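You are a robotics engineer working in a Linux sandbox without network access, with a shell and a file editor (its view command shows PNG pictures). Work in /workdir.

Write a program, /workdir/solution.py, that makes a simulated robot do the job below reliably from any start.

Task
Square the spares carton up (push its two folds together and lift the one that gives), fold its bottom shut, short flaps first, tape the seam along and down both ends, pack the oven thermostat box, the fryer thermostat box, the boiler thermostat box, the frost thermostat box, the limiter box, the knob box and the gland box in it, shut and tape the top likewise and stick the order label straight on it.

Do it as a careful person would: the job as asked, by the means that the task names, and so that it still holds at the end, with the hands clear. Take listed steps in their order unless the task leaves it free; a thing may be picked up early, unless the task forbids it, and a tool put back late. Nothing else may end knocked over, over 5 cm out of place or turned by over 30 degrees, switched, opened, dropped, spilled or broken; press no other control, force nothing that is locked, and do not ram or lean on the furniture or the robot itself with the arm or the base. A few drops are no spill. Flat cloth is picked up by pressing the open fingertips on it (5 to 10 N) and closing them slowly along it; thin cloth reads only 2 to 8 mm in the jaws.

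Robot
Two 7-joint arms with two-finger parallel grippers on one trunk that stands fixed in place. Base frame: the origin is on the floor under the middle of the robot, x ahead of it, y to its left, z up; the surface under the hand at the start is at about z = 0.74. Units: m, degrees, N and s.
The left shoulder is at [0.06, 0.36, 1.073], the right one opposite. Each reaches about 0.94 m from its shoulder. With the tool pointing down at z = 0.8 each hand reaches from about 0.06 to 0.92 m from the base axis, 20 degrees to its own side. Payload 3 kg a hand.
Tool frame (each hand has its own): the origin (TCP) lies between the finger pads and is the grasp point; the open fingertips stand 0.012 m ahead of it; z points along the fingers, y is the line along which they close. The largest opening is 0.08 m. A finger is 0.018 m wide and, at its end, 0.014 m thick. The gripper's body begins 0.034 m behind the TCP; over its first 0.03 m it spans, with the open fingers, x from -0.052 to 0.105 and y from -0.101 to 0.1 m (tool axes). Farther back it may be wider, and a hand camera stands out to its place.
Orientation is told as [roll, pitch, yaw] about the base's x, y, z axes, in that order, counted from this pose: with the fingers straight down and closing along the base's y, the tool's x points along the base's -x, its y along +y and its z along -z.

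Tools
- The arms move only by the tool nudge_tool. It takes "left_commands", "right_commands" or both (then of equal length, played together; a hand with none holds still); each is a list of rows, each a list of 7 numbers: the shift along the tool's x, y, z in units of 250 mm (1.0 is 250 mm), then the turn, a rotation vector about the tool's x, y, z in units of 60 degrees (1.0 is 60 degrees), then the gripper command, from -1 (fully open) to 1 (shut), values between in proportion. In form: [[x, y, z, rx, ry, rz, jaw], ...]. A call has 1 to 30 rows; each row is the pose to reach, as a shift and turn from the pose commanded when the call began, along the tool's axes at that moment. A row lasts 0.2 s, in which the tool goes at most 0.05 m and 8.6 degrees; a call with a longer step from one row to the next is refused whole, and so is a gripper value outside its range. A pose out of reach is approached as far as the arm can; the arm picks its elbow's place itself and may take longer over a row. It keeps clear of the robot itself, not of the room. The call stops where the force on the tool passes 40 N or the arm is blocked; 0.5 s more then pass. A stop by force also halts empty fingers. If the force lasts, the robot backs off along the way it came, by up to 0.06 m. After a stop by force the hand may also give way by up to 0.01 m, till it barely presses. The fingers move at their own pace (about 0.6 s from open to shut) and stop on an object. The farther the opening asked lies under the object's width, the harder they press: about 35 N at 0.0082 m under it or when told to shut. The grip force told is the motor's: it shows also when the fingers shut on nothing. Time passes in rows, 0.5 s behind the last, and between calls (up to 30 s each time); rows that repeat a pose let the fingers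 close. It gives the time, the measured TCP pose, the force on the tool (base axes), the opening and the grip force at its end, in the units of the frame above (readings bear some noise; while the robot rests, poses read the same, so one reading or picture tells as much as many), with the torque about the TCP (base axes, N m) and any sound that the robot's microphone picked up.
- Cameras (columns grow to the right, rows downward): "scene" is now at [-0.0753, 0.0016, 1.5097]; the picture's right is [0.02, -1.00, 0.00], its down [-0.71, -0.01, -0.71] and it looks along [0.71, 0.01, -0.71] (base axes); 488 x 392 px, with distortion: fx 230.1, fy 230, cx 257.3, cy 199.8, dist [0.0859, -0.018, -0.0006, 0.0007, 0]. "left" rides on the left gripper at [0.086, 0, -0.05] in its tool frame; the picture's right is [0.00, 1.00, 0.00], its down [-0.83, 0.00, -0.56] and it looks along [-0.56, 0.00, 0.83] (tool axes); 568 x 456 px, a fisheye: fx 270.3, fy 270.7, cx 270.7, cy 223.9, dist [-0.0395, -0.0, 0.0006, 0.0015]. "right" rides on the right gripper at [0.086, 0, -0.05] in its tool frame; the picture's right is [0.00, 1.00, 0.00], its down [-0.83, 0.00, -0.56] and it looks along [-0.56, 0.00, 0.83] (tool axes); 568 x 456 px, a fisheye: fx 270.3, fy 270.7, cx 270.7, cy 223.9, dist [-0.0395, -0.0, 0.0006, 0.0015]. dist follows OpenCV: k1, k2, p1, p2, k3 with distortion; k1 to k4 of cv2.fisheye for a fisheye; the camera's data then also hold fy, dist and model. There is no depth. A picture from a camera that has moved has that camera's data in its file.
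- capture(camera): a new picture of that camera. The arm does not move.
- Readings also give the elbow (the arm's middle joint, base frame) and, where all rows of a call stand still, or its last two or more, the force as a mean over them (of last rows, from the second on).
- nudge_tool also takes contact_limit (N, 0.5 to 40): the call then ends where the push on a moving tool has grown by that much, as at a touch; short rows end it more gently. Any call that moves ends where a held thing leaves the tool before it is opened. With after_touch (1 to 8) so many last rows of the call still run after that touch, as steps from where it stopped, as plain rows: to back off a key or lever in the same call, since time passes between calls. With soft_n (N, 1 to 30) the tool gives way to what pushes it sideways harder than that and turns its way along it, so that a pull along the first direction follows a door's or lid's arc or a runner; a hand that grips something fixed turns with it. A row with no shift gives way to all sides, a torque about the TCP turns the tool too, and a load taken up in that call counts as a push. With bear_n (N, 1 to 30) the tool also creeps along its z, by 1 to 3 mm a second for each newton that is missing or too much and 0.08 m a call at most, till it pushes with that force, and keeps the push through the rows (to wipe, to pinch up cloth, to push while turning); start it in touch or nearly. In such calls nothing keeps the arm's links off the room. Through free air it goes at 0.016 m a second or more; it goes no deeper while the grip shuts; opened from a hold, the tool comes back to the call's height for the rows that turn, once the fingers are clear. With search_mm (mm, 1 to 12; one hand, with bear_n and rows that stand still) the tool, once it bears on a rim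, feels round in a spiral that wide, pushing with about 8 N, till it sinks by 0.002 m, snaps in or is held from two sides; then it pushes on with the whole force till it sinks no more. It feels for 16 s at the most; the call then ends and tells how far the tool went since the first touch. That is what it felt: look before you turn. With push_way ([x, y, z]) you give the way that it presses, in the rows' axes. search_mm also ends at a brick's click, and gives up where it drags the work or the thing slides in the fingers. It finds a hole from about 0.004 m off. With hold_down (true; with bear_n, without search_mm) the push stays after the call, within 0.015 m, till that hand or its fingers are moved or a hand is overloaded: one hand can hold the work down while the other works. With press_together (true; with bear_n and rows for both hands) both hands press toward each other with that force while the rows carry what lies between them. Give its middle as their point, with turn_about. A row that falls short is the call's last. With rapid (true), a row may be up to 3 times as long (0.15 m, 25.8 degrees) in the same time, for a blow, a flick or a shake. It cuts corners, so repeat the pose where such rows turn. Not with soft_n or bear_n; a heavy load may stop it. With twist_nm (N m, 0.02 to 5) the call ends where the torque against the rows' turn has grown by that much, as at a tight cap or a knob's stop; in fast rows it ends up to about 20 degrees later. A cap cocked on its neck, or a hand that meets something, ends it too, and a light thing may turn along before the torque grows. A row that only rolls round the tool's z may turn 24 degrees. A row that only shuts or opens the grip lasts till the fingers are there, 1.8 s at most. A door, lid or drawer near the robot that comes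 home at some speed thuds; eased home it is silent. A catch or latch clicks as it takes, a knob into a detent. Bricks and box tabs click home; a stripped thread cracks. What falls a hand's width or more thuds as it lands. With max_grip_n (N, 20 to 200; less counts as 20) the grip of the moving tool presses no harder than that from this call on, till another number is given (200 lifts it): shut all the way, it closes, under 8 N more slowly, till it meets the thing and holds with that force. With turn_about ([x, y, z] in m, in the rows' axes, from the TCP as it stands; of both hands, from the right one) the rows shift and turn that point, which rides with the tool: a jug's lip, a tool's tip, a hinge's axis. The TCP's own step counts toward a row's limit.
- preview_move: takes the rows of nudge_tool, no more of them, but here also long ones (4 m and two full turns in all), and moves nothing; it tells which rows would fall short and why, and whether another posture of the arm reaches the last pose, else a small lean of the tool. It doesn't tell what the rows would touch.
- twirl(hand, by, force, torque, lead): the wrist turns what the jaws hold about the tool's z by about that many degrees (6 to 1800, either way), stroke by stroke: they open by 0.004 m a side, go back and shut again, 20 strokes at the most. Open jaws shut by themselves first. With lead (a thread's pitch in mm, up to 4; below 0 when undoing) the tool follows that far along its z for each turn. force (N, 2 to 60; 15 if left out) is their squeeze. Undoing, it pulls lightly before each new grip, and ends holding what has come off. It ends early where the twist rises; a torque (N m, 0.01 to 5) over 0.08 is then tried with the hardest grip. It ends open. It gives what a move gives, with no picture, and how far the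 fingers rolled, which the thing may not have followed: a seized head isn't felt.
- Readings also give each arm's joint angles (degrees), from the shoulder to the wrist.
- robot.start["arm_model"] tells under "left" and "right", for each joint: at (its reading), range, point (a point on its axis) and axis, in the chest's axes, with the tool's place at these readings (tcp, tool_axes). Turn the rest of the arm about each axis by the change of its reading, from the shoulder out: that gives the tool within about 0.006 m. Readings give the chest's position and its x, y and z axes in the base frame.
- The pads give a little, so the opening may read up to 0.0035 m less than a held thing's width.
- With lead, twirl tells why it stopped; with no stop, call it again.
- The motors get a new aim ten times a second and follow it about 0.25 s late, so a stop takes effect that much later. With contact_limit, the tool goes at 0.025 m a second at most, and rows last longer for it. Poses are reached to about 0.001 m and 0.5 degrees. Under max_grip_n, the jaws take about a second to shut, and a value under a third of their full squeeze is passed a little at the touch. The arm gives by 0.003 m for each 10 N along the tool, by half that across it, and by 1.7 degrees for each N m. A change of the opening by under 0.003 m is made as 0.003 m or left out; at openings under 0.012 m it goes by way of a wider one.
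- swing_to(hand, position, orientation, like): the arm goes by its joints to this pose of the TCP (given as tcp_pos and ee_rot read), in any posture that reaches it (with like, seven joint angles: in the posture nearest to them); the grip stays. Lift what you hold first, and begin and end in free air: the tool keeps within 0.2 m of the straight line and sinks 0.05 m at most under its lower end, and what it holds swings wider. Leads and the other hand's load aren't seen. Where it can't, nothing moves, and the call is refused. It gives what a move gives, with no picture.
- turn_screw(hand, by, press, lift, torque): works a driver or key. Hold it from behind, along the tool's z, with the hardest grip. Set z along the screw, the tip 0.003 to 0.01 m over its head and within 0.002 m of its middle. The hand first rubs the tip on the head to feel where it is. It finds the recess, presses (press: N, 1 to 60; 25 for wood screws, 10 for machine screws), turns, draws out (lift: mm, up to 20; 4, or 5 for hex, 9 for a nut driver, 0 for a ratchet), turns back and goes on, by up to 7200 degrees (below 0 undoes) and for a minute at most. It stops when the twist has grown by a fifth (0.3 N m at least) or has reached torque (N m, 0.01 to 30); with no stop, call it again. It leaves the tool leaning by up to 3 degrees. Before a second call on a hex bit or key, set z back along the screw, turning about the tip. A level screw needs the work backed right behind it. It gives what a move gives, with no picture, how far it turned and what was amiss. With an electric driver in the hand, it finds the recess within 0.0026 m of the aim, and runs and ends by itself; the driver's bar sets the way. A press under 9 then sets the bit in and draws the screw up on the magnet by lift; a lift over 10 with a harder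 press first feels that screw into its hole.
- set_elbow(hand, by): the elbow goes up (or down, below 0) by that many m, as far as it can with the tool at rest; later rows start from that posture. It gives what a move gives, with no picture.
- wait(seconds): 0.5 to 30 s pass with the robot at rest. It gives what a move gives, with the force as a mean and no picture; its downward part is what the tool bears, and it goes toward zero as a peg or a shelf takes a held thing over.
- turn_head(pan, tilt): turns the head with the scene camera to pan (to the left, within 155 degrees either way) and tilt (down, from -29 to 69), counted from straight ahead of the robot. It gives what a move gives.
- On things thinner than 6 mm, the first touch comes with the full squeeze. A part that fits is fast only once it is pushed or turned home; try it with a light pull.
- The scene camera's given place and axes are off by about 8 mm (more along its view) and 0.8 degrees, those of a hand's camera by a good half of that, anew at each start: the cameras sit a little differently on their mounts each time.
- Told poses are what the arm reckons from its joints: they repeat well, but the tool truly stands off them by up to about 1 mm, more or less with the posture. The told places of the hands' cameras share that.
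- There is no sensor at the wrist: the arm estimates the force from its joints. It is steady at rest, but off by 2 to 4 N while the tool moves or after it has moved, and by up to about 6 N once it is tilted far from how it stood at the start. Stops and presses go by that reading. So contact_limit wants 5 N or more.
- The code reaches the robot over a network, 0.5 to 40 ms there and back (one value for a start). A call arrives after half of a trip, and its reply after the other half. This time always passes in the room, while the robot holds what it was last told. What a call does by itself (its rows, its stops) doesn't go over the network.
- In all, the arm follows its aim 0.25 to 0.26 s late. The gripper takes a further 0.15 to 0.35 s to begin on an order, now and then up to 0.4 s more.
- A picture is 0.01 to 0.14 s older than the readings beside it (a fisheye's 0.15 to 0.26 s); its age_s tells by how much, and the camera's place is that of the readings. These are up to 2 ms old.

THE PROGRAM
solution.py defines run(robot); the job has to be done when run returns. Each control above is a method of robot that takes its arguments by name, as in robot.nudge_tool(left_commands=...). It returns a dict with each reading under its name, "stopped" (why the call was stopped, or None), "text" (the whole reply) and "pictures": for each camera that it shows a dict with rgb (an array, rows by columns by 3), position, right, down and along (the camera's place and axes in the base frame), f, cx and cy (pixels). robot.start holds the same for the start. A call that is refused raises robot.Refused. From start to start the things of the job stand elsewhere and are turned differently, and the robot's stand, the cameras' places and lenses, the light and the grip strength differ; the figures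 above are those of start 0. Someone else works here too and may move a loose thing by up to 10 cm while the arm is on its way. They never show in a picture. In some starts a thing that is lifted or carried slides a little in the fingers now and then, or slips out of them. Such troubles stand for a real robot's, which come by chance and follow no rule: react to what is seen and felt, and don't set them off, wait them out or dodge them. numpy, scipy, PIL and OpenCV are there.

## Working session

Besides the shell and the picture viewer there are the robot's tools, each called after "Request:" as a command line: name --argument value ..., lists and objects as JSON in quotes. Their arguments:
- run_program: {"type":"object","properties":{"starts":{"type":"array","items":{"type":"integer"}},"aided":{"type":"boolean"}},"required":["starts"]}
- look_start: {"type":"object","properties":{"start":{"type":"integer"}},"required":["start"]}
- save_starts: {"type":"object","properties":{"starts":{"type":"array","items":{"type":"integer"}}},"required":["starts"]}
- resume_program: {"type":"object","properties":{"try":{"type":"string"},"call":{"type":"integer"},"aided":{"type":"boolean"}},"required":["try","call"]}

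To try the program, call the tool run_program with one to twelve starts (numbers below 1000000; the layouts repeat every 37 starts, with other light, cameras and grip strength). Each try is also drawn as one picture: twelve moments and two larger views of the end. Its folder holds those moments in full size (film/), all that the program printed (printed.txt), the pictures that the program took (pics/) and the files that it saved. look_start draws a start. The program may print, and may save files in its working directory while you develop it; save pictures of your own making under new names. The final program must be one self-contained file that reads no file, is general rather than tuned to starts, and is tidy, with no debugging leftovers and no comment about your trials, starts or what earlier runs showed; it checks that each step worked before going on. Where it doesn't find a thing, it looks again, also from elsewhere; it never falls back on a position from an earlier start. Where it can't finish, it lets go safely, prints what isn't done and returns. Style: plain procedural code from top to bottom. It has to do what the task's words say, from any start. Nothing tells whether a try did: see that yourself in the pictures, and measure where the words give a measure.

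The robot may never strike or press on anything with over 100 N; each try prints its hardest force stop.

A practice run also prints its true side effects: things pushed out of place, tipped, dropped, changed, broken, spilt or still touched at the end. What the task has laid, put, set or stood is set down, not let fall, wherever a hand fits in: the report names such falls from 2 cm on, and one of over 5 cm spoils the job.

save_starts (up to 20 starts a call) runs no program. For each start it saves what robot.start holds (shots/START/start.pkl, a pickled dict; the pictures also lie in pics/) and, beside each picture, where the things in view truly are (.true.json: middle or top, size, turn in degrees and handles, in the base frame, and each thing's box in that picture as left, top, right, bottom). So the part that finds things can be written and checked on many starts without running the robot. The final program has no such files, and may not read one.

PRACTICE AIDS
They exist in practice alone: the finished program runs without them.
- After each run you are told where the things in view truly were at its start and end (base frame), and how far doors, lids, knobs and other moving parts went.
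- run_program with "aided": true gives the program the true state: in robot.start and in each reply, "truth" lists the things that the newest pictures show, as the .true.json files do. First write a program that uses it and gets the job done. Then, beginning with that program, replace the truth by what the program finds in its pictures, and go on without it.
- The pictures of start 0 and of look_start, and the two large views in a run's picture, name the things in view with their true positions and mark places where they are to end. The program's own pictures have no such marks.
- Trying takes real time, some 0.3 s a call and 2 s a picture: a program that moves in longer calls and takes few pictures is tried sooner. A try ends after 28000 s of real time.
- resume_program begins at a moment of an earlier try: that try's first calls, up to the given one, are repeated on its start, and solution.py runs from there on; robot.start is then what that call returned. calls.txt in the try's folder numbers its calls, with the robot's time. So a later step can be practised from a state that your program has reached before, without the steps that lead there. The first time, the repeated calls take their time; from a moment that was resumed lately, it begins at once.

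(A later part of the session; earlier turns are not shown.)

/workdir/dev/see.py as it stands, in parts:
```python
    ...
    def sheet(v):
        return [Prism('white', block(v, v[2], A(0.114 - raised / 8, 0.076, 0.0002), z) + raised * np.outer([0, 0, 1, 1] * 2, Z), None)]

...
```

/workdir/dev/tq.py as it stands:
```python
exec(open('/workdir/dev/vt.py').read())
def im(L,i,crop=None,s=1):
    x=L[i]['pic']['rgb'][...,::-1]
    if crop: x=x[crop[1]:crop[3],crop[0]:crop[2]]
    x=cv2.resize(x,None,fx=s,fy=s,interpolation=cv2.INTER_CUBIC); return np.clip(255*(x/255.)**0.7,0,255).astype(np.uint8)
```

Request:
run_program --starts '[400,401,402,403,404,405,406,407,408,409,410,411]'

```text
start 400: the program ran to its end; ended at 1022 s after 518 calls; force stops 0; side effects: none; picture: runs/125_start400/film.png
truly, at the start (base frame, m): spares carton middle [0.567, 0.024, 0.742], turned -75.0 degrees; oven thermostat box middle [0.657, 0.23, 0.76], turned 107.0 degrees; spares carton inside top [0.524, 0.013, 0.828], turned -75.0 degrees; fryer thermostat box middle [0.531, 0.288, 0.76], turned 69.0 degrees; boiler thermostat box middle [0.831, 0.302, 0.76], turned 122.0 degrees; frost thermostat box middle [0.576, 0.433, 0.76], turned 63.0 degrees; limiter box middle [0.639, 0.318, 0.758], turned 95.0 degrees; knob box middle [0.745, 0.369, 0.761], turned -91.0 degrees; gland box middle [0.767, 0.472, 0.755], turned 87.0 degrees; order label middle [0.753, -0.53, 0.815], turned -100.0 degrees; spares carton back top flap middle [0.703, -0.114, 0.752], turned to 0.0 degrees (shut 90.0, open 0.0); spares carton back wall middle [0.612, -0.139, 0.752], turned to 178.0 degrees (shut 90.0, open 0.0); spares carton back bottom flap middle [0.522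, -0.164, 0.752], turned to 0.0 degrees (shut 90.0, open 0.0); spares carton front top flap middle [0.658, 0.049, 0.742], turned to 0.0 degrees (shut 90.0, open 0.0); red tape gun middle [0.655, -0.346, 0.769], turned 6.0 degrees; carton leaflet middle [0.961, -0.105, 0.873], turned -96.0 degrees
truly, at the end (base frame, m): spares carton middle [0.636, 0.077, 0.792], turned 0.0 degrees; order label middle [0.635, -0.053, 0.845], turned -89.0 degrees; red tape gun middle [0.652, -0.344, 0.769], turned 6.0 degrees
truly, parts that move: spares carton back top flap turns from 90 (shut) to 0 (open) degrees: 0 at the start, -23.5 to 90.3 on the way, 90.2 at the end; spares carton back wall turns from 90 (shut) to 0 (open) degrees: 178 at the start, 45 to 178 on the way, 90.2 at the end; spares carton back bottom flap turns from 90 (shut) to 0 (open) degrees: 0 at the start, 0 to 90.3 on the way, 90 at the end; spares carton front top flap turns from 90 (shut) to 0 (open) degrees: 0 at the start, -24.3 to 90.3 on the way, 90.2 at the end; spares carton left wall turns from 90 (shut) to 0 (open) degrees: 2 at the start, 2 to 135 on the way, 89.8 at the end; spares carton left bottom flap turns from 90 (shut) to 0 (open) degrees: 0 at the start, 0 to 99.2 on the way, 89.9 at the end; spares carton front bottom flap turns from 90 (shut) to 0 (open) degrees: 0 at the start, 0 to 90.3 on the way, 90.1 at the end; spares carton left top flap turns from 90 (shut) to 0 (open) degrees: 0 at the start, 0 to 99.4 on the way, 89.9 at the end
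The label lies 1.1 degrees off the seam.
The carton is packed, taped and labelled.

start 401: the program ran to its end; ended at 1034 s after 518 calls; force stops 0; side effects: none; picture: runs/125_start401/film.png
truly, at the start (base frame, m): spares carton middle [0.635, 0.07, 0.742], turned -90.0 degrees; oven thermostat box middle [0.51, 0.226, 0.76], turned -99.0 degrees; spares carton inside top [0.59, 0.07, 0.828], turned -90.0 degrees; fryer thermostat box middle [0.85, 0.345, 0.76], turned -108.0 degrees; boiler thermostat box middle [0.626, 0.266, 0.76], turned -88.0 degrees; frost thermostat box middle [0.569, 0.444, 0.76], turned 175.0 degrees; limiter box middle [0.722, 0.272, 0.758], turned -82.0 degrees; knob box middle [0.729, 0.391, 0.761], turned -168.0 degrees; gland box middle [0.845, 0.244, 0.755], turned 176.0 degrees; order label middle [0.675, -0.485, 0.815], turned -90.0 degrees; spares carton back bottom flap middle [0.541, -0.1, 0.752], turned to 0.0 degrees (shut 90.0, open 0.0); spares carton front bottom flap middle [0.541, 0.07, 0.742], turned to 0.0 degrees (shut 90.0, open 0.0); spares carton left bottom flap middle [0.545, 0.105, 0.749], turned to 0.0 degrees (shut 90.0, open 0.0); spares carton back wall middle [0.635, -0.1, 0.752], turned to 178.0 degrees (shut 90.0, open 0.0); spares carton left wall middle [0.635, 0.105, 0.749], turned to 2.0 degrees (shut 90.0, open 0.0); spares carton back top flap middle [0.729, -0.1, 0.752], turned to 0.0 degrees (shut 90.0, open 0.0)
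truly, at the end (base frame, m): spares carton middle [0.635, 0.078, 0.792], turned 0.0 degrees; order label middle [0.637, -0.053, 0.845], turned -89.0 degrees; label feeder middle [0.701, -0.485, 0.777], turned -90.0 degrees
truly, parts that move: spares carton back bottom flap turns from 90 (shut) to 0 (open) degrees: 0 at the start, 0 to 90.3 on the way, 90 at the end; spares carton front bottom flap turns from 90 (shut) to 0 (open) degrees: 0 at the start, 0 to 90.3 on the way, 90.1 at the end; spares carton left bottom flap turns from 90 (shut) to 0 (open) degrees: 0 at the start, 0 to 99.3 on the way, 89.9 at the end; spares carton back wall turns from 90 (shut) to 0 (open) degrees: 178 at the start, 45 to 178 on the way, 90.1 at the end; spares carton left wall turns from 90 (shut) to 0 (open) degrees: 2 at the start, 2 to 135 on the way, 89.9 at the end; spares carton back top flap turns from 90 (shut) to 0 (open) degrees: 0 at the start, -25.1 to 90.3 on the way, 90.2 at the end; spares carton left top flap turns from 90 (shut) to 0 (open) degrees: 0 at the start, 0 to 99.6 on the way, 89.9 at the end; spares carton front top flap turns from 90 (shut) to 0 (open) degrees: 0 at the start, -24.6 to 90.3 on the way, 90.2 at the end
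The fryer thermostat box: the fryer thermostat box is not in the jaws
The label lies 0.5 degrees off the seam.
The carton is packed, taped and labelled.

start 402: the program ran to its end; ended at 1145 s after 591 calls; force stops 0; side effects: none; picture: runs/125_start402/film.png
truly, at the start (base frame, m): spares carton middle [0.591, 0.005, 0.742], turned -94.0 degrees; oven thermostat box middle [0.638, 0.363, 0.76], turned 100.0 degrees; spares carton inside top [0.547, 0.008, 0.828], turned -94.0 degrees; fryer thermostat box middle [0.588, 0.461, 0.76], turned 32.0 degrees; boiler thermostat box middle [0.747, 0.29, 0.76], turned 154.0 degrees; frost thermostat box middle [0.561, 0.205, 0.76], turned 85.0 degrees; limiter box middle [0.653, 0.232, 0.758], turned -22.0 degrees; knob box middle [0.842, 0.367, 0.761], turned -179.0 degrees; gland box middle [0.756, 0.195, 0.755], turned 172.0 degrees; order label middle [0.601, -0.522, 0.815], turned -84.0 degrees; spares carton back top flap middle [0.672, -0.172, 0.752], turned to 0.0 degrees (shut 90.0, open 0.0); spares carton back wall middle [0.579, -0.165, 0.752], turned to 178.0 degrees (shut 90.0, open 0.0); spares carton front top flap middle [0.685, -0.002, 0.742], turned to 0.0 degrees (shut 90.0, open 0.0); spares carton left top flap middle [0.684, 0.033, 0.749], turned to 0.0 degrees (shut 90.0, open 0.0); spares carton left wall middle [0.594, 0.04, 0.749], turned to 2.0 degrees (shut 90.0, open 0.0); spares carton back bottom flap middle [0.485, -0.158, 0.752], turned to 0.0 degrees (shut 90.0, open 0.0)
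truly, at the end (base frame, m): spares carton middle [0.633, 0.077, 0.792], turned 0.0 degrees; order label middle [0.636, -0.053, 0.845], turned -90.0 degrees; label feeder middle [0.627, -0.519, 0.777], turned -84.0 degrees; red tape gun middle [0.651, -0.349, 0.769], turned -9.0 degrees
truly, parts that move: spares carton back top flap turns from 90 (shut) to 0 (open) degrees: 0 at the start, -24.5 to 90.3 on the way, 90.2 at the end; spares carton back wall turns from 90 (shut) to 0 (open) degrees: 178 at the start, 45 to 178 on the way, 90.1 at the end; spares carton front top flap turns from 90 (shut) to 0 (open) degrees: 0 at the start, -25.1 to 90.3 on the way, 90.2 at the end; spares carton left top flap turns from 90 (shut) to 0 (open) degrees: 0 at the start, 0 to 99.6 on the way, 89.9 at the end; spares carton left wall turns from 90 (shut) to 0 (open) degrees: 2 at the start, 2 to 135 on the way, 89.9 at the end; spares carton back bottom flap turns from 90 (shut) to 0 (open) degrees: 0 at the start, 0 to 90.3 on the way, 90 at the end; spares carton left bottom flap turns from 90 (shut) to 0 (open) degrees: 0 at the start, 0 to 99.5 on the way, 89.9 at the end; spares carton front bottom flap turns from 90 (shut) to 0 (open) degrees: 0 at the start, 0 to 90.3 on the way, 90.1 at the end
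The frost thermostat box: stopped in row 6 (left hand): the held thing left the tool; the commanded pose is now the measured one
take_gun: stopped in row 10 (right hand): the held thing left the tool; the commanded pose is now the measured one
The oven thermostat box: stopped in row 4 (left hand): the force on the tool changed by as much as was asked; the commanded pose now lies on the row's line, as far along as the tool got
put_gun_back: stopped in row 24 (right hand): the held thing left the tool; the commanded pose is now the measured one
The label lies 0.1 degrees off the seam.
The carton is packed, taped and labelled.

start 403: the program ran to its end; ended at 841 s after 399 calls; force stops 0; side effects: none; picture: runs/125_start403/film.png
truly, at the start (base frame, m): oven thermostat box middle [0.521, 0.363, 0.76], turned -75.0 degrees; spares carton inside top [0.524, 0.087, 0.828], turned -89.0 degrees; fryer thermostat box middle [0.882, 0.452, 0.76], turned 143.0 degrees; boiler thermostat box middle [0.811, 0.293, 0.76], turned 160.0 degrees; frost thermostat box middle [0.699, 0.479, 0.76], turned 98.0 degrees; limiter box middle [0.649, 0.561, 0.758], turned 55.0 degrees; knob box middle [0.709, 0.3, 0.761], turned -1.0 degrees; gland box middle [0.784, 0.107, 0.755], turned -94.0 degrees; order label middle [0.615, -0.428, 0.815], turned -88.0 degrees; spares carton back bottom flap middle [0.477, -0.084, 0.752], turned to 0.0 degrees (shut 90.0, open 0.0); spares carton left bottom flap middle [0.478, 0.122, 0.749], turned to 0.0 degrees (shut 90.0, open 0.0); spares carton back wall middle [0.571, -0.082, 0.752], turned to 178.0 degrees (shut 90.0, open 0.0); spares carton front bottom flap middle [0.475, 0.086, 0.742], turned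 to 0.0 degrees (shut 90.0, open 0.0); spares carton left wall middle [0.568, 0.123, 0.749], turned to 2.0 degrees (shut 90.0, open 0.0); spares carton back top flap middle [0.665, -0.081, 0.752], turned to 0.0 degrees (shut 90.0, open 0.0); spares carton left top flap middle [0.658, 0.124, 0.749], turned to 0.0 degrees (shut 90.0, open 0.0)
truly, at the end (base frame, m): spares carton middle [0.652, -0.042, 0.876], turned 1.0 degrees; oven thermostat box middle [0.521, 0.363, 0.76], turned -75.0 degrees; spares carton inside top [0.651, 0.045, 0.921], turned 1.0 degrees; fryer thermostat box middle [0.815, 0.411, 0.76], turned 0.0 degrees; boiler thermostat box middle [0.811, 0.293, 0.76], turned 160.0 degrees; frost thermostat box middle [0.699, 0.479, 0.76], turned 98.0 degrees; limiter box middle [0.649, 0.561, 0.758], turned 55.0 degrees; knob box middle [0.709, 0.3, 0.761], turned -1.0 degrees; gland box middle [0.555, 0.478, 0.755], turned -180.0 degrees; order label middle [0.615, -0.428, 0.815], turned -88.0 degrees; red tape gun middle [0.7, -0.236, 0.769], turned 1.0 degrees; spares carton front bottom flap middle [0.652, 0.001, 0.927], turned to 90.2 degrees (shut 90.0, open 0.0); label feeder middle [0.641, -0.427, 0.777], turned -88.0 degrees; spares carton front top flap middle [0.652, -0.042, 0.783], turned to 0.3 degrees (shut 90.0, open 0.0); spares carton right bottom flap middle [0.73, 0.046, 0.923], turned to 90.0 degrees (shut 90.0, open 0.0); spares carton right wall middle [0.773, 0.046, 0.876], turned to 90.1 degrees (shut 90.0, open 0.0)
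truly, parts that move: spares carton back bottom flap turns from 90 (shut) to 0 (open) degrees: 0 at the start, 0 to 90.3 on the way, 90.3 at the end; spares carton left bottom flap turns from 90 (shut) to 0 (open) degrees: 0 at the start, 0 to 99.5 on the way, 90 at the end; spares carton back wall turns from 90 (shut) to 0 (open) degrees: 178 at the start, 45 to 178 on the way, 89.9 at the end; spares carton front bottom flap turns from 90 (shut) to 0 (open) degrees: 0 at the start, 0 to 90.3 on the way, 90.2 at the end; spares carton left wall turns from 90 (shut) to 0 (open) degrees: 2 at the start, 2 to 135 on the way, 90.1 at the end; spares carton back top flap turns from 90 (shut) to 0 (open) degrees: 0 at the start, 0 to 7.1 on the way, 6.9 at the end; spares carton left top flap turns from 90 (shut) to 0 (open) degrees: 0 at the start, -1.4 to 0 on the way, -1.3 at the end; spares carton front top flap turns from 90 (shut) to 0 (open) degrees: 0 at the start, 0 to 0.9 on the way, 0.3 at the end
tape_seam: the seam is not covered
tape_seam: a pose is out of reach
tape_seam: a pose is out of reach
Not done: tape the bottom; turn the carton over; pack the boxes; fold the top shut; tape the top; stick the label on.

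start 404: the program ran to its end; ended at 1156 s after 588 calls; force stops 0; side effects: none; picture: runs/125_start404/film.png
truly, at the start (base frame, m): spares carton middle [0.635, 0.02, 0.742], turned -90.0 degrees; oven thermostat box middle [0.61, 0.23, 0.76], turned -85.0 degrees; spares carton inside top [0.59, 0.02, 0.828], turned -90.0 degrees; fryer thermostat box middle [0.739, 0.39, 0.76], turned -107.0 degrees; boiler thermostat box middle [0.753, 0.27, 0.76], turned -106.0 degrees; frost thermostat box middle [0.534, 0.399, 0.76], turned -98.0 degrees; limiter box middle [0.501, 0.304, 0.758], turned 31.0 degrees; knob box middle [0.876, 0.301, 0.761], turned 118.0 degrees; gland box middle [0.873, 0.197, 0.755], turned 159.0 degrees; order label middle [0.675, -0.535, 0.815], turned -90.0 degrees; spares carton back wall middle [0.635, -0.15, 0.752], turned to 178.0 degrees (shut 90.0, open 0.0); spares carton back bottom flap middle [0.541, -0.15, 0.752], turned to 0.0 degrees (shut 90.0, open 0.0); spares carton back top flap middle [0.729, -0.15, 0.752], turned to 0.0 degrees (shut 90.0, open 0.0); spares carton front bottom flap middle [0.541, 0.02, 0.742], turned to 0.0 degrees (shut 90.0, open 0.0); spares carton left wall middle [0.635, 0.055, 0.749], turned to 2.0 degrees (shut 90.0, open 0.0); spares carton left bottom flap middle [0.545, 0.055, 0.749], turned to 0.0 degrees (shut 90.0, open 0.0)
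truly, at the end (base frame, m): spares carton middle [0.637, 0.077, 0.792], turned 0.0 degrees; order label middle [0.636, -0.051, 0.845], turned -88.0 degrees; label feeder middle [0.701, -0.535, 0.777], turned -90.0 degrees; red tape gun middle [0.654, -0.364, 0.769], turned 0.0 degrees
truly, parts that move: spares carton back wall turns from 90 (shut) to 0 (open) degrees: 178 at the start, 45 to 178 on the way, 90.1 at the end; spares carton back bottom flap turns from 90 (shut) to 0 (open) degrees: 0 at the start, 0 to 90.3 on the way, 90 at the end; spares carton back top flap turns from 90 (shut) to 0 (open) degrees: 0 at the start, -25 to 90.3 on the way, 90.2 at the end; spares carton front bottom flap turns from 90 (shut) to 0 (open) degrees: 0 at the start, 0 to 90.3 on the way, 90.1 at the end; spares carton left wall turns from 90 (shut) to 0 (open) degrees: 2 at the start, 2 to 135 on the way, 89.9 at the end; spares carton left bottom flap turns from 90 (shut) to 0 (open) degrees: 0 at the start, 0 to 99.2 on the way, 89.9 at the end; spares carton left top flap turns from 90 (shut) to 0 (open) degrees: 0 at the start, 0 to 99.6 on the way, 89.9 at the end; spares carton front top flap turns from 90 (shut) to 0 (open) degrees: 0 at the start, -24.5 to 90.3 on the way, 90.2 at the end
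The knob box: stopped in row 4 (left hand): the held thing left the tool; the commanded pose is now the measured one
tape_seam: stopped in row 4 (right hand): the held thing left the tool; the commanded pose is now the measured one
The label lies 2.0 degrees off the seam.
The carton is packed, taped and labelled.

start 405: the program ran to its end; ended at 1117 s after 552 calls; force stops 0; side effects: none; picture: runs/125_start405/film.png
truly, at the start (base frame, m): spares carton middle [0.611, 0.015, 0.742], turned -91.0 degrees; oven thermostat box middle [0.578, 0.217, 0.76], turned -100.0 degrees; spares carton inside top [0.567, 0.016, 0.828], turned -91.0 degrees; fryer thermostat box middle [0.836, -0.003, 0.76], turned -151.0 degrees; boiler thermostat box middle [0.714, 0.224, 0.76], turned -65.0 degrees; frost thermostat box middle [0.826, 0.375, 0.76], turned -76.0 degrees; limiter box middle [0.855, 0.223, 0.758], turned 41.0 degrees; knob box middle [0.569, 0.301, 0.761], turned -54.0 degrees; gland box middle [0.857, 0.123, 0.755], turned -82.0 degrees; order label middle [0.727, -0.574, 0.815], turned -79.0 degrees; spares carton left bottom flap middle [0.522, 0.052, 0.749], turned to 0.0 degrees (shut 90.0, open 0.0); spares carton left wall middle [0.612, 0.05, 0.749], turned to 2.0 degrees (shut 90.0, open 0.0); spares carton back top flap middle [0.703, -0.156, 0.752], turned to 0.0 degrees (shut 90.0, open 0.0); spares carton back wall middle [0.609, -0.155, 0.752], turned to 178.0 degrees (shut 90.0, open 0.0); spares carton front bottom flap middle [0.518, 0.016, 0.742], turned to 0.0 degrees (shut 90.0, open 0.0); spares carton left top flap middle [0.702, 0.049, 0.749], turned to 0.0 degrees (shut 90.0, open 0.0)
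truly, at the end (base frame, m): spares carton middle [0.636, 0.077, 0.792], turned 0.0 degrees; order label middle [0.635, -0.048, 0.845], turned -88.0 degrees
truly, parts that move: spares carton left bottom flap turns from 90 (shut) to 0 (open) degrees: 0 at the start, 0 to 99.2 on the way, 89.9 at the end; spares carton left wall turns from 90 (shut) to 0 (open) degrees: 2 at the start, 2 to 135 on the way, 89.9 at the end; spares carton back top flap turns from 90 (shut) to 0 (open) degrees: 0 at the start, -24.6 to 90.3 on the way, 90.2 at the end; spares carton back wall turns from 90 (shut) to 0 (open) degrees: 178 at the start, 45 to 178 on the way, 90.1 at the end; spares carton front bottom flap turns from 90 (shut) to 0 (open) degrees: 0 at the start, 0 to 90.3 on the way, 90 at the end; spares carton left top flap turns from 90 (shut) to 0 (open) degrees: 0 at the start, 0 to 99.3 on the way, 89.9 at the end; spares carton back bottom flap turns from 90 (shut) to 0 (open) degrees: 0 at the start, 0 to 90.3 on the way, 90 at the end; spares carton front top flap turns from 90 (shut) to 0 (open) degrees: 0 at the start, -24.3 to 90.3 on the way, 90.2 at the end
The frost thermostat box: stopped in row 4 (left hand): the held thing left the tool; the commanded pose is now the measured one
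The label lies 2.0 degrees off the seam.
The carton is packed, taped and labelled.

start 406: the program ran to its end; ended at 992 s after 507 calls; force stops 0; side effects: none; picture: runs/125_start406/film.png
truly, at the start (base frame, m): spares carton middle [0.584, 0.122, 0.742], turned -88.0 degrees; oven thermostat box middle [0.483, 0.363, 0.76], turned -175.0 degrees; spares carton inside top [0.54, 0.121, 0.828], turned -88.0 degrees; fryer thermostat box middle [0.666, 0.303, 0.76], turned -115.0 degrees; boiler thermostat box middle [0.813, 0.384, 0.76], turned -53.0 degrees; frost thermostat box middle [0.602, 0.407, 0.76], turned 75.0 degrees; limiter box middle [0.702, 0.485, 0.758], turned -144.0 degrees; knob box middle [0.715, 0.399, 0.761], turned -85.0 degrees; gland box middle [0.68, 0.577, 0.755], turned 71.0 degrees; order label middle [0.76, -0.457, 0.815], turned -100.0 degrees; spares carton back top flap middle [0.684, -0.045, 0.752], turned to 0.0 degrees (shut 90.0, open 0.0); spares carton back wall middle [0.59, -0.047, 0.752], turned to 178.0 degrees (shut 90.0, open 0.0); spares carton back bottom flap middle [0.496, -0.05, 0.752], turned to 0.0 degrees (shut 90.0, open 0.0); spares carton front top flap middle [0.678, 0.125, 0.742], turned to 0.0 degrees (shut 90.0, open 0.0); spares carton left top flap middle [0.673, 0.16, 0.749], turned to 0.0 degrees (shut 90.0, open 0.0); spares carton left wall middle [0.583, 0.157, 0.749], turned to 2.0 degrees (shut 90.0, open 0.0)
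truly, at the end (base frame, m): spares carton middle [0.637, 0.139, 0.792], turned 0.0 degrees; order label middle [0.636, 0.01, 0.845], turned -89.0 degrees
truly, parts that move: spares carton back top flap turns from 90 (shut) to 0 (open) degrees: 0 at the start, -24.7 to 90.3 on the way, 90.2 at the end; spares carton back wall turns from 90 (shut) to 0 (open) degrees: 178 at the start, 45 to 178 on the way, 90.1 at the end; spares carton back bottom flap turns from 90 (shut) to 0 (open) degrees: 0 at the start, 0 to 90.3 on the way, 90 at the end; spares carton front top flap turns from 90 (shut) to 0 (open) degrees: 0 at the start, -24.5 to 90.3 on the way, 90.2 at the end; spares carton left top flap turns from 90 (shut) to 0 (open) degrees: 0 at the start, 0 to 99.4 on the way, 89.9 at the end; spares carton left wall turns from 90 (shut) to 0 (open) degrees: 2 at the start, 2 to 135 on the way, 89.8 at the end; spares carton left bottom flap turns from 90 (shut) to 0 (open) degrees: 0 at the start, 0 to 99.1 on the way, 89.9 at the end; spares carton front bottom flap turns from 90 (shut) to 0 (open) degrees: 0 at the start, 0 to 90.3 on the way, 90 at the end
The oven thermostat box: stopped in row 14 (left hand): the held thing left the tool; the commanded pose is now the measured one
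put_gun_back: stopped in row 4 (right hand): the held thing left the tool; the commanded pose is now the measured one
The label lies 1.3 degrees off the seam.
The carton is packed, taped and labelled.

start 407: the program ran to its end; ended at 1010 s after 506 calls; force stops 0; side effects: none; picture: runs/125_start407/film.png
truly, at the start (base frame, m): spares carton middle [0.614, 0.095, 0.742], turned -76.0 degrees; oven thermostat box middle [0.598, 0.542, 0.76], turned 138.0 degrees; spares carton inside top [0.571, 0.084, 0.828], turned -76.0 degrees; fryer thermostat box middle [0.742, 0.318, 0.76], turned -119.0 degrees; boiler thermostat box middle [0.825, 0.161, 0.76], turned -1.0 degrees; frost thermostat box middle [0.636, 0.304, 0.76], turned -44.0 degrees; limiter box middle [0.703, 0.478, 0.758], turned -31.0 degrees; knob box middle [0.598, 0.409, 0.761], turned -1.0 degrees; gland box middle [0.783, 0.556, 0.755], turned -95.0 degrees; order label middle [0.607, -0.458, 0.815], turned -95.0 degrees; spares carton back wall middle [0.655, -0.07, 0.752], turned to 178.0 degrees (shut 90.0, open 0.0); spares carton back bottom flap middle [0.564, -0.093, 0.752], turned to 0.0 degrees (shut 90.0, open 0.0); spares carton front bottom flap middle [0.523, 0.072, 0.742], turned to 0.0 degrees (shut 90.0, open 0.0); spares carton back top flap middle [0.746, -0.047, 0.752], turned to 0.0 degrees (shut 90.0, open 0.0); spares carton left wall middle [0.605, 0.129, 0.749], turned to 2.0 degrees (shut 90.0, open 0.0); spares carton left bottom flap middle [0.518, 0.107, 0.749], turned to 0.0 degrees (shut 90.0, open 0.0)
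truly, at the end (base frame, m): spares carton middle [0.636, 0.078, 0.792], turned -1.0 degrees; order label middle [0.634, -0.051, 0.845], turned -90.0 degrees; label feeder middle [0.633, -0.461, 0.777], turned -95.0 degrees
truly, parts that move: spares carton back wall turns from 90 (shut) to 0 (open) degrees: 178 at the start, 45 to 178 on the way, 90.1 at the end; spares carton back bottom flap turns from 90 (shut) to 0 (open) degrees: 0 at the start, 0 to 90.3 on the way, 90 at the end; spares carton front bottom flap turns from 90 (shut) to 0 (open) degrees: 0 at the start, 0 to 90.3 on the way, 90.1 at the end; spares carton back top flap turns from 90 (shut) to 0 (open) degrees: 0 at the start, -24.8 to 90.3 on the way, 90.2 at the end; spares carton left wall turns from 90 (shut) to 0 (open) degrees: 2 at the start, 2 to 135 on the way, 89.9 at the end; spares carton left bottom flap turns from 90 (shut) to 0 (open) degrees: 0 at the start, 0 to 99.4 on the way, 89.9 at the end; spares carton left top flap turns from 90 (shut) to 0 (open) degrees: 0 at the start, 0 to 99.5 on the way, 89.9 at the end; spares carton front top flap turns from 90 (shut) to 0 (open) degrees: 0 at the start, -25.9 to 90.3 on the way, 90.2 at the end
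put_gun_back: stopped in row 26 (right hand): the held thing left the tool; the commanded pose is now the measured one
The gland box: stopped in row 6 (left hand): the held thing left the tool; the commanded pose is now the measured one
The label lies 1.4 degrees off the seam.
The carton is packed, taped and labelled.

start 408: the program ran to its end; ended at 995 s after 497 calls; force stops 0; side effects: none; picture: runs/125_start408/film.png
truly, at the start (base frame, m): oven thermostat box middle [0.566, 0.392, 0.76], turned -21.0 degrees; spares carton inside top [0.656, 0.184, 0.828], turned -108.0 degrees; fryer thermostat box middle [0.628, 0.489, 0.76], turned 101.0 degrees; boiler thermostat box middle [0.868, 0.384, 0.76], turned -124.0 degrees; frost thermostat box middle [0.523, 0.247, 0.76], turned -39.0 degrees; limiter box middle [0.859, 0.478, 0.758], turned 11.0 degrees; knob box middle [0.744, 0.503, 0.761], turned 112.0 degrees; gland box middle [0.733, 0.402, 0.755], turned -115.0 degrees; order label middle [0.691, -0.477, 0.815], turned -93.0 degrees; spares carton back wall middle [0.645, 0.009, 0.752], turned to 178.0 degrees (shut 90.0, open 0.0); spares carton back bottom flap middle [0.556, 0.038, 0.752], turned to 0.0 degrees (shut 90.0, open 0.0); spares carton right bottom flap middle [0.549, 0.004, 0.745], turned to -0.0 degrees (shut 90.0, open 0.0); spares carton back top flap middle [0.734, -0.021, 0.752], turned to 0.0 degrees (shut 90.0, open 0.0); spares carton left bottom flap middle [0.624, 0.232, 0.749], turned to 0.0 degrees (shut 90.0, open 0.0); spares carton front bottom flap middle [0.61, 0.199, 0.742], turned to 0.0 degrees (shut 90.0, open 0.0); spares carton left wall middle [0.71, 0.203, 0.749], turned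 to 2.0 degrees (shut 90.0, open 0.0)
truly, at the end (base frame, m): spares carton middle [0.635, 0.102, 0.792], turned 0.0 degrees; order label middle [0.636, -0.03, 0.845], turned -89.0 degrees; label feeder middle [0.717, -0.478, 0.777], turned -93.0 degrees
truly, parts that move: spares carton back wall turns from 90 (shut) to 0 (open) degrees: 178 at the start, 45 to 178 on the way, 90.1 at the end; spares carton back bottom flap turns from 90 (shut) to 0 (open) degrees: 0 at the start, 0 to 90.3 on the way, 90 at the end; spares carton right bottom flap turns from 90 (shut) to 0 (open) degrees: -0 at the start, -0 to 99.2 on the way, 89.7 at the end; spares carton back top flap turns from 90 (shut) to 0 (open) degrees: 0 at the start, -24.4 to 90.3 on the way, 90.2 at the end; spares carton left bottom flap turns from 90 (shut) to 0 (open) degrees: 0 at the start, 0 to 99.5 on the way, 89.9 at the end; spares carton front bottom flap turns from 90 (shut) to 0 (open) degrees: 0 at the start, 0 to 90.3 on the way, 90 at the end; spares carton left wall turns from 90 (shut) to 0 (open) degrees: 2 at the start, 2 to 135 on the way, 89.9 at the end; spares carton left top flap turns from 90 (shut) to 0 (open) degrees: 0 at the start, 0 to 99.5 on the way, 89.9 at the end
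The label lies 1.5 degrees off the seam.
The carton is packed, taped and labelled.

start 409: the program ran to its end; ended at 999 s after 491 calls; force stops 0; side effects: none; picture: runs/125_start409/film.png
truly, at the start (base frame, m): spares carton middle [0.583, 0.099, 0.742], turned -86.0 degrees; oven thermostat box middle [0.821, 0.362, 0.76], turned -31.0 degrees; spares carton inside top [0.538, 0.096, 0.828], turned -86.0 degrees; fryer thermostat box middle [0.65, 0.484, 0.76], turned -33.0 degrees; boiler thermostat box middle [0.695, 0.362, 0.76], turned -1.0 degrees; frost thermostat box middle [0.571, 0.318, 0.76], turned 117.0 degrees; limiter box middle [0.529, 0.478, 0.758], turned -30.0 degrees; knob box middle [0.765, 0.271, 0.761], turned 177.0 degrees; gland box middle [0.706, 0.586, 0.755], turned 5.0 degrees; order label middle [0.592, -0.474, 0.815], turned -62.0 degrees; spares carton back bottom flap middle [0.5, -0.077, 0.752], turned to 0.0 degrees (shut 90.0, open 0.0); spares carton back wall middle [0.594, -0.07, 0.752], turned to 178.0 degrees (shut 90.0, open 0.0); spares carton front bottom flap middle [0.489, 0.093, 0.742], turned to 0.0 degrees (shut 90.0, open 0.0); spares carton left bottom flap middle [0.49, 0.128, 0.749], turned to 0.0 degrees (shut 90.0, open 0.0); spares carton back top flap middle [0.688, -0.064, 0.752], turned to 0.0 degrees (shut 90.0, open 0.0); spares carton left wall middle [0.58, 0.134, 0.749], turned to 2.0 degrees (shut 90.0, open 0.0)
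truly, at the end (base frame, m): spares carton middle [0.634, 0.121, 0.792], turned 0.0 degrees; order label middle [0.636, -0.01, 0.845], turned -90.0 degrees; label feeder middle [0.615, -0.462, 0.777], turned -62.0 degrees
truly, parts that move: spares carton back bottom flap turns from 90 (shut) to 0 (open) degrees: 0 at the start, 0 to 90.3 on the way, 90 at the end; spares carton back wall turns from 90 (shut) to 0 (open) degrees: 178 at the start, 45 to 178 on the way, 90.1 at the end; spares carton front bottom flap turns from 90 (shut) to 0 (open) degrees: 0 at the start, 0 to 90.3 on the way, 90 at the end; spares carton left bottom flap turns from 90 (shut) to 0 (open) degrees: 0 at the start, 0 to 99.3 on the way, 89.9 at the end; spares carton back top flap turns from 90 (shut) to 0 (open) degrees: 0 at the start, -24.9 to 90.3 on the way, 90.2 at the end; spares carton left wall turns from 90 (shut) to 0 (open) degrees: 2 at the start, 2 to 135 on the way, 89.9 at the end; spares carton left top flap turns from 90 (shut) to 0 (open) degrees: 0 at the start, 0 to 99.7 on the way, 89.9 at the end; spares carton front top flap turns from 90 (shut) to 0 (open) degrees: 0 at the start, -25.2 to 90.3 on the way, 90.2 at the end
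The label lies 0.4 degrees off the seam.
The carton is packed, taped and labelled.

start 410: the program ran to its end; ended at 1048 s after 519 calls; force stops 0; side effects: none; picture: runs/125_start410/film.png
truly, at the start (base frame, m): spares carton middle [0.541, 0.021, 0.742], turned -86.0 degrees; oven thermostat box middle [0.521, 0.266, 0.76], turned -95.0 degrees; spares carton inside top [0.496, 0.018, 0.828], turned -86.0 degrees; fryer thermostat box middle [0.631, 0.237, 0.76], turned -100.0 degrees; boiler thermostat box middle [0.757, 0.014, 0.76], turned 98.0 degrees; frost thermostat box middle [0.531, 0.356, 0.76], turned -173.0 degrees; limiter box middle [0.628, 0.341, 0.758], turned 80.0 degrees; knob box middle [0.79, 0.166, 0.761], turned -110.0 degrees; gland box middle [0.755, 0.395, 0.755], turned 13.0 degrees; order label middle [0.703, -0.528, 0.815], turned -93.0 degrees; spares carton back wall middle [0.554, -0.148, 0.752], turned to 178.0 degrees (shut 90.0, open 0.0); spares carton back top flap middle [0.648, -0.141, 0.752], turned to 0.0 degrees (shut 90.0, open 0.0); spares carton back bottom flap middle [0.46, -0.155, 0.752], turned to 0.0 degrees (shut 90.0, open 0.0); spares carton front top flap middle [0.634, 0.028, 0.742], turned to 0.0 degrees (shut 90.0, open 0.0); spares carton left wall middle [0.538, 0.056, 0.749], turned to 2.0 degrees (shut 90.0, open 0.0); spares carton left top flap middle [0.628, 0.063, 0.749], turned to 0.0 degrees (shut 90.0, open 0.0)
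truly, at the end (base frame, m): spares carton middle [0.635, 0.078, 0.792], turned 0.0 degrees; order label middle [0.636, -0.055, 0.845], turned -89.0 degrees
truly, parts that move: spares carton back wall turns from 90 (shut) to 0 (open) degrees: 178 at the start, 45 to 178 on the way, 90.1 at the end; spares carton back top flap turns from 90 (shut) to 0 (open) degrees: 0 at the start, -24.4 to 90.3 on the way, 90.2 at the end; spares carton back bottom flap turns from 90 (shut) to 0 (open) degrees: 0 at the start, 0 to 90.3 on the way, 90 at the end; spares carton front top flap turns from 90 (shut) to 0 (open) degrees: 0 at the start, -25.2 to 90.3 on the way, 90.2 at the end; spares carton left wall turns from 90 (shut) to 0 (open) degrees: 2 at the start, 2 to 135 on the way, 89.9 at the end; spares carton left top flap turns from 90 (shut) to 0 (open) degrees: 0 at the start, 0 to 99.6 on the way, 89.9 at the end; spares carton left bottom flap turns from 90 (shut) to 0 (open) degrees: 0 at the start, 0 to 99.7 on the way, 89.9 at the end; spares carton front bottom flap turns from 90 (shut) to 0 (open) degrees: 0 at the start, 0 to 90.3 on the way, 90 at the end
The label lies 1.3 degrees off the seam.
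The carton is packed, taped and labelled.

start 411: the program ran to its end; ended at 1178 s after 581 calls; force stops 1, the hardest at 45 N; side effects: none; picture: runs/125_start411/film.png
truly, at the start (base frame, m): spares carton middle [0.556, 0.152, 0.742], turned -86.0 degrees; oven thermostat box middle [0.8, 0.384, 0.76], turned 141.0 degrees; spares carton inside top [0.511, 0.149, 0.828], turned -86.0 degrees; fryer thermostat box middle [0.776, 0.13, 0.76], turned 116.0 degrees; boiler thermostat box middle [0.755, 0.531, 0.76], turned -60.0 degrees; frost thermostat box middle [0.582, 0.372, 0.76], turned 85.0 degrees; limiter box middle [0.548, 0.503, 0.758], turned 172.0 degrees; knob box middle [0.911, 0.407, 0.761], turned 136.0 degrees; gland box middle [0.702, 0.361, 0.755], turned -86.0 degrees; order label middle [0.75, -0.428, 0.815], turned -127.0 degrees; spares carton back bottom flap middle [0.474, -0.024, 0.752], turned to 0.0 degrees (shut 90.0, open 0.0); spares carton back wall middle [0.567, -0.017, 0.752], turned to 178.0 degrees (shut 90.0, open 0.0); spares carton back top flap middle [0.661, -0.011, 0.752], turned to 0.0 degrees (shut 90.0, open 0.0); spares carton front bottom flap middle [0.462, 0.146, 0.742], turned to 0.0 degrees (shut 90.0, open 0.0); spares carton left wall middle [0.553, 0.187, 0.749], turned to 2.0 degrees (shut 90.0, open 0.0); spares carton left bottom flap middle [0.464, 0.181, 0.749], turned to 0.0 degrees (shut 90.0, open 0.0)
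truly, at the end (base frame, m): spares carton middle [0.635, 0.114, 0.792], turned 0.0 degrees; order label middle [0.635, -0.013, 0.845], turned -88.0 degrees
truly, parts that move: spares carton back bottom flap turns from 90 (shut) to 0 (open) degrees: 0 at the start, 0 to 90.3 on the way, 90 at the end; spares carton back wall turns from 90 (shut) to 0 (open) degrees: 178 at the start, 45 to 178 on the way, 90.1 at the end; spares carton back top flap turns from 90 (shut) to 0 (open) degrees: 0 at the start, -24.9 to 90.3 on the way, 90.2 at the end; spares carton front bottom flap turns from 90 (shut) to 0 (open) degrees: 0 at the start, 0 to 90.3 on the way, 90 at the end; spares carton left wall turns from 90 (shut) to 0 (open) degrees: 2 at the start, 2 to 135 on the way, 89.9 at the end; spares carton left bottom flap turns from 90 (shut) to 0 (open) degrees: 0 at the start, 0 to 99.3 on the way, 89.9 at the end; spares carton left top flap turns from 90 (shut) to 0 (open) degrees: 0 at the start, 0 to 99.6 on the way, 89.9 at the end; spares carton front top flap turns from 90 (shut) to 0 (open) degrees: 0 at the start, -24.2 to 90.3 on the way, 90.1 at the end
The knob box: stopped in row 2 (left hand): the held thing left the tool; the commanded pose is now the measured one
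take_gun: stopped in row 10 (right hand): the held thing left the tool; the commanded pose is now the measured one
The label lies 1.3 degrees off the seam.
The carton is packed, taped and labelled.
```

```bash
cd /workdir/runs/125_start403; cat printed.txt; ls pics | grep png | tr '\n' ' '; sed -n '110,400p' calls.txt | awk '{printf "%s:%s:%s ", $1,$2,substr($4,1,3)}'
```

```text
tape_seam: the seam is not covered
tape_seam: a pose is out of reach
tape_seam: a pose is out of reach
Not done: tape the bottom; turn the carton over; pack the boxes; fold the top shut; tape the top; stick the label on.
000_left.png 000_right.png 000_scene.png 002_scene.png 003_scene.png 006_left.png 010_left.png 014_left.png 019_left.png 024_right.png 028_right.png 031_right.png 036_right.png 040_scene.png 043_left.png 047_left.png 051_left.png 067_left.png 087_right.png 092_left.png 093_right.png 121_left.png 122_right.png 124_left.png 125_right.png 131_left.png 132_right.png 143_left.png 144_right.png 155_left.png 156_right.png 158_left.png 159_right.png 167_left.png 168_right.png 171_right.png 190_left.png 242_right.png 244_left.png 245_right.png 248_left.png 249_right.png 252_right.png 264_left.png 317_right.png 319_left.png 320_right.png 327_left.png 328_right.png 331_right.png 352_right.png 354_left.png 355_right.png 359_right.png 370_left.png 417_right.png 420_left.png 421_right.png 423_left.png 424_right.png 427_right.png 449_right.png 110:211.7:nud 111:215.0:nud 112:218.4:nud 113:220.3:nud 114:223.1:nud 115:225.6:nud 116:225.7:cap 117:225.7:cap 118:227.7:nud 119:231.5:nud 120:238.6:nud 121:241.9:nud 122:245.2:nud 123:247.2:nud 124:249.9:nud 125:252.5:nud 126:252.5:cap 127:252.6:cap 128:254.4:nud 129:254.5:cap 130:254.6:cap 131:256.8:nud 132:257.8:nud 133:264.3:nud 134:266.4:nud 135:267.6:nud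 136:270.1:nud 137:270.2:cap 138:270.3:cap 139:275.7:nud 140:276.4:nud 141:276.5:cap 142:278.5:nud 143:280.1:nud 144:282.1:nud 145:283.7:nud 146:284.8:nud 147:286.4:nud 148:287.1:nud 149:288.2:nud 150:290.8:nud 151:292.9:nud 152:295.5:nud 153:302.0:nud 154:302.8:nud 155:303.9:swi 156:305.6:nud 157:307.0:nud 158:307.0:cap 159:312.4:nud 160:313.9:nud 161:318.1:nud 162:319.2:nud 163:322.4:nud 164:324.9:nud 165:327.0:nud 166:330.2:nud 167:331.5:nud 168:336.9:nud 169:339.2:nud 170:342.9:nud 171:348.3:nud 172:349.4:nud 173:350.7:nud 174:351.7:nud 175:352.6:nud 176:353.6:nud 177:354.5:nud 178:355.4:nud 179:356.4:nud 180:357.3:nud 181:358.2:nud 182:359.2:nud 183:361.1:nud 184:362.5:nud 185:364.6:nud 186:365.9:nud 187:366.9:nud 188:367.8:nud 189:368.8:nud 190:369.8:nud 191:370.7:nud 192:371.7:nud 193:374.8:nud 194:376.6:nud 195:378.1:nud 196:380.1:nud 197:385.6:nud 198:387.2:nud 199:388.9:nud 200:390.5:nud 201:391.4:nud 202:393.5:nud 203:394.3:swi 204:395.0:nud 205:395.1:cap 206:400.7:nud 207:400.8:cap 208:400.9:cap 209:414.7:nud 210:414.8:cap 211:414.8:cap 212:431.6:nud 213:432.3:nud 214:432.4:cap 215:434.2:nud 216:435.7:nud 217:438.2:nud 218:440.2:nud 219:442.7:nud 220:449.4:nud 221:450.3:nud 222:451.4:swi 223:453.1:nud 224:454.4:nud 225:454.4:cap 226:459.9:nud 227:461.4:nud 228:465.6:nud 229:466.7:nud 230:469.9:nud 231:472.4:nud 232:474.6:nud 233:477.7:nud 234:479.0:nud 235:484.4:nud 236:486.7:nud 237:490.4:nud 238:495.8:nud 239:496.9:nud 240:498.1:nud 241:499.9:nud 242:500.8:nud 243:501.7:nud 244:502.7:nud 245:503.6:nud 246:504.5:nud 247:505.5:nud 248:506.4:nud 249:507.4:nud 250:508.3:nud 251:509.2:nud 252:510.2:nud 253:512.1:nud 254:513.5:nud 255:517.0:nud 256:518.3:nud 257:519.2:nud 258:520.2:nud 259:521.1:nud 260:522.0:nud 261:523.0:nud 262:523.9:nud 263:526.5:nud 264:529.0:nud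 265:530.6:nud 266:533.3:nud 267:539.0:nud 268:540.7:nud 269:542.4:nud 270:543.9:nud 271:544.9:nud 272:547.2:nud 273:547.9:nud 274:548.0:cap 275:553.6:nud 276:553.7:cap 277:553.8:cap 278:565.9:nud 279:567.4:nud 280:568.6:nud 281:570.2:nud 282:572.0:nud 283:572.0:cap 284:572.1:cap 285:588.2:nud 286:589.7:nud 287:589.7:cap 288:591.5:nud 289:592.9:nud 290:595.5:nud 291:597.6:nud 292:600.1:nud 293:607.2:nud 294:608.3:nud 295:609.9:nud 296:611.1:nud 297:611.8:nud 298:615.2:nud 299:621.5:nud 300:623.9:nud 301:625.6:nud 302:627.3:nud 303:628.2:nud 304:630.4:nud 305:631.2:swi 306:631.9:nud 307:631.9:cap 308:638.7:nud 309:638.8:cap 310:638.8:cap 311:654.7:nud 312:655.5:nud 313:655.5:cap 314:657.3:nud 315:658.7:nud 316:661.3:nud 317:663.4:nud 318:665.9:nud 319:672.5:nud 320:673.3:nud 321:674.9:swi 322:676.6:nud 323:678.0:nud 324:678.0:cap 325:683.4:nud 326:684.9:nud 327:689.0:nud 328:690.2:nud 329:693.3:nud 330:695.9:nud 331:698.0:nud 332:701.2:nud 333:702.5:nud 334:707.8:nud 335:710.2:nud 336:713.9:nud 337:719.3:nud 338:720.4:nud 339:721.6:nud 340:722.6:nud 341:723.5:nud 342:724.5:nud 343:725.4:nud 344:726.3:nud 345:727.3:nud 346:728.2:nud 347:729.1:nud 348:731.1:nud 349:732.4:nud 350:734.6:nud 351:735.9:nud 352:736.8:nud 353:737.8:nud 354:738.7:nud 355:739.6:nud 356:740.6:nud 357:741.5:nud 358:743.9:nud 359:745.6:nud 360:747.1:nud 361:749.1:nud 362:754.6:nud 363:756.2:nud 364:757.9:nud 365:759.5:nud 366:760.4:nud 367:762.5:nud 368:763.3:nud 369:763.3:cap 370:768.9:nud 371:769.0:cap 372:769.0:cap 373:781.4:nud 374:781.4:cap 375:781.5:cap 376:798.1:nud 377:798.8:nud 378:798.9:cap 379:800.6:nud 380:802.0:nud 381:804.6:nud 382:806.9:nud 383:809.5:nud 384:816.3:nud 385:817.3:nud 386:818.6:nud 387:820.1:nud 388:821.3:nud 389:822.1:nud 390:825.1:nud 391:831.6:nud 392:833.1:nud 393:834.9:nud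 394:836.4:nud 395:837.3:nud 396:839.5:nud 397:840.3:swi 398:841.0:nud 399:841.0:cap 
```

View /workdir/runs/125_start403/film.png

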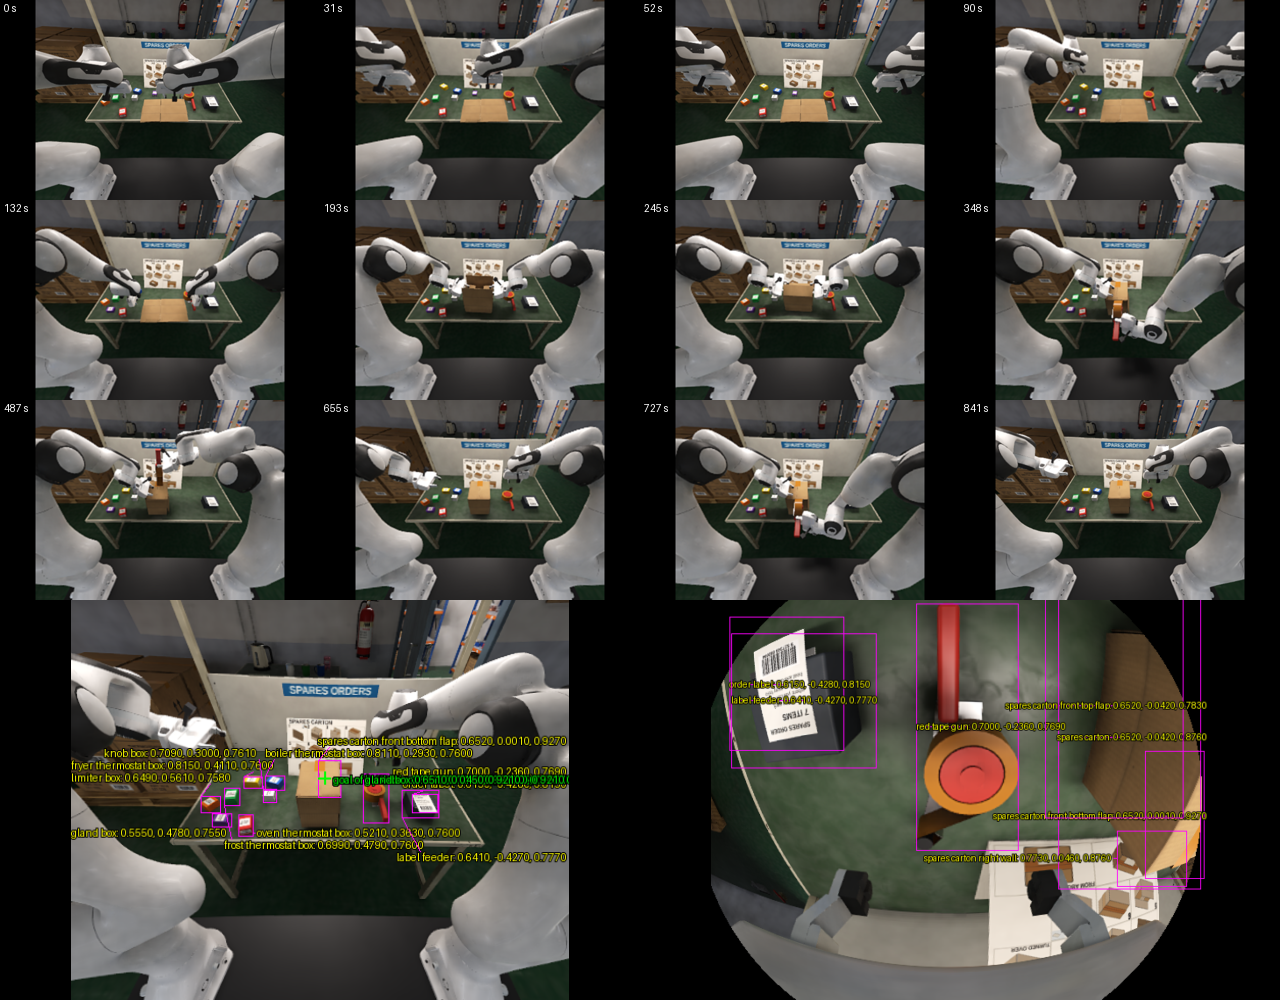

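```bash
cd /workdir/dev; cat > /tmp/q.py <<'E'
exec(open('/workdir/dev/tq.py').read())
P='/workdir/runs/125_start403/pics/'
ims=[cv2.imread(P+n+'.png') for n in ('167_left','244_left','245_right','319_left','320_right','420_left')]
sheet([cv2.resize(i[20:330,90:480],None,fx=1.4,fy=1.4,interpolation=cv2.INTER_CUBIC) for i in ims],3)
E
python3 /tmp/q.py
```

```text
(no output)
```

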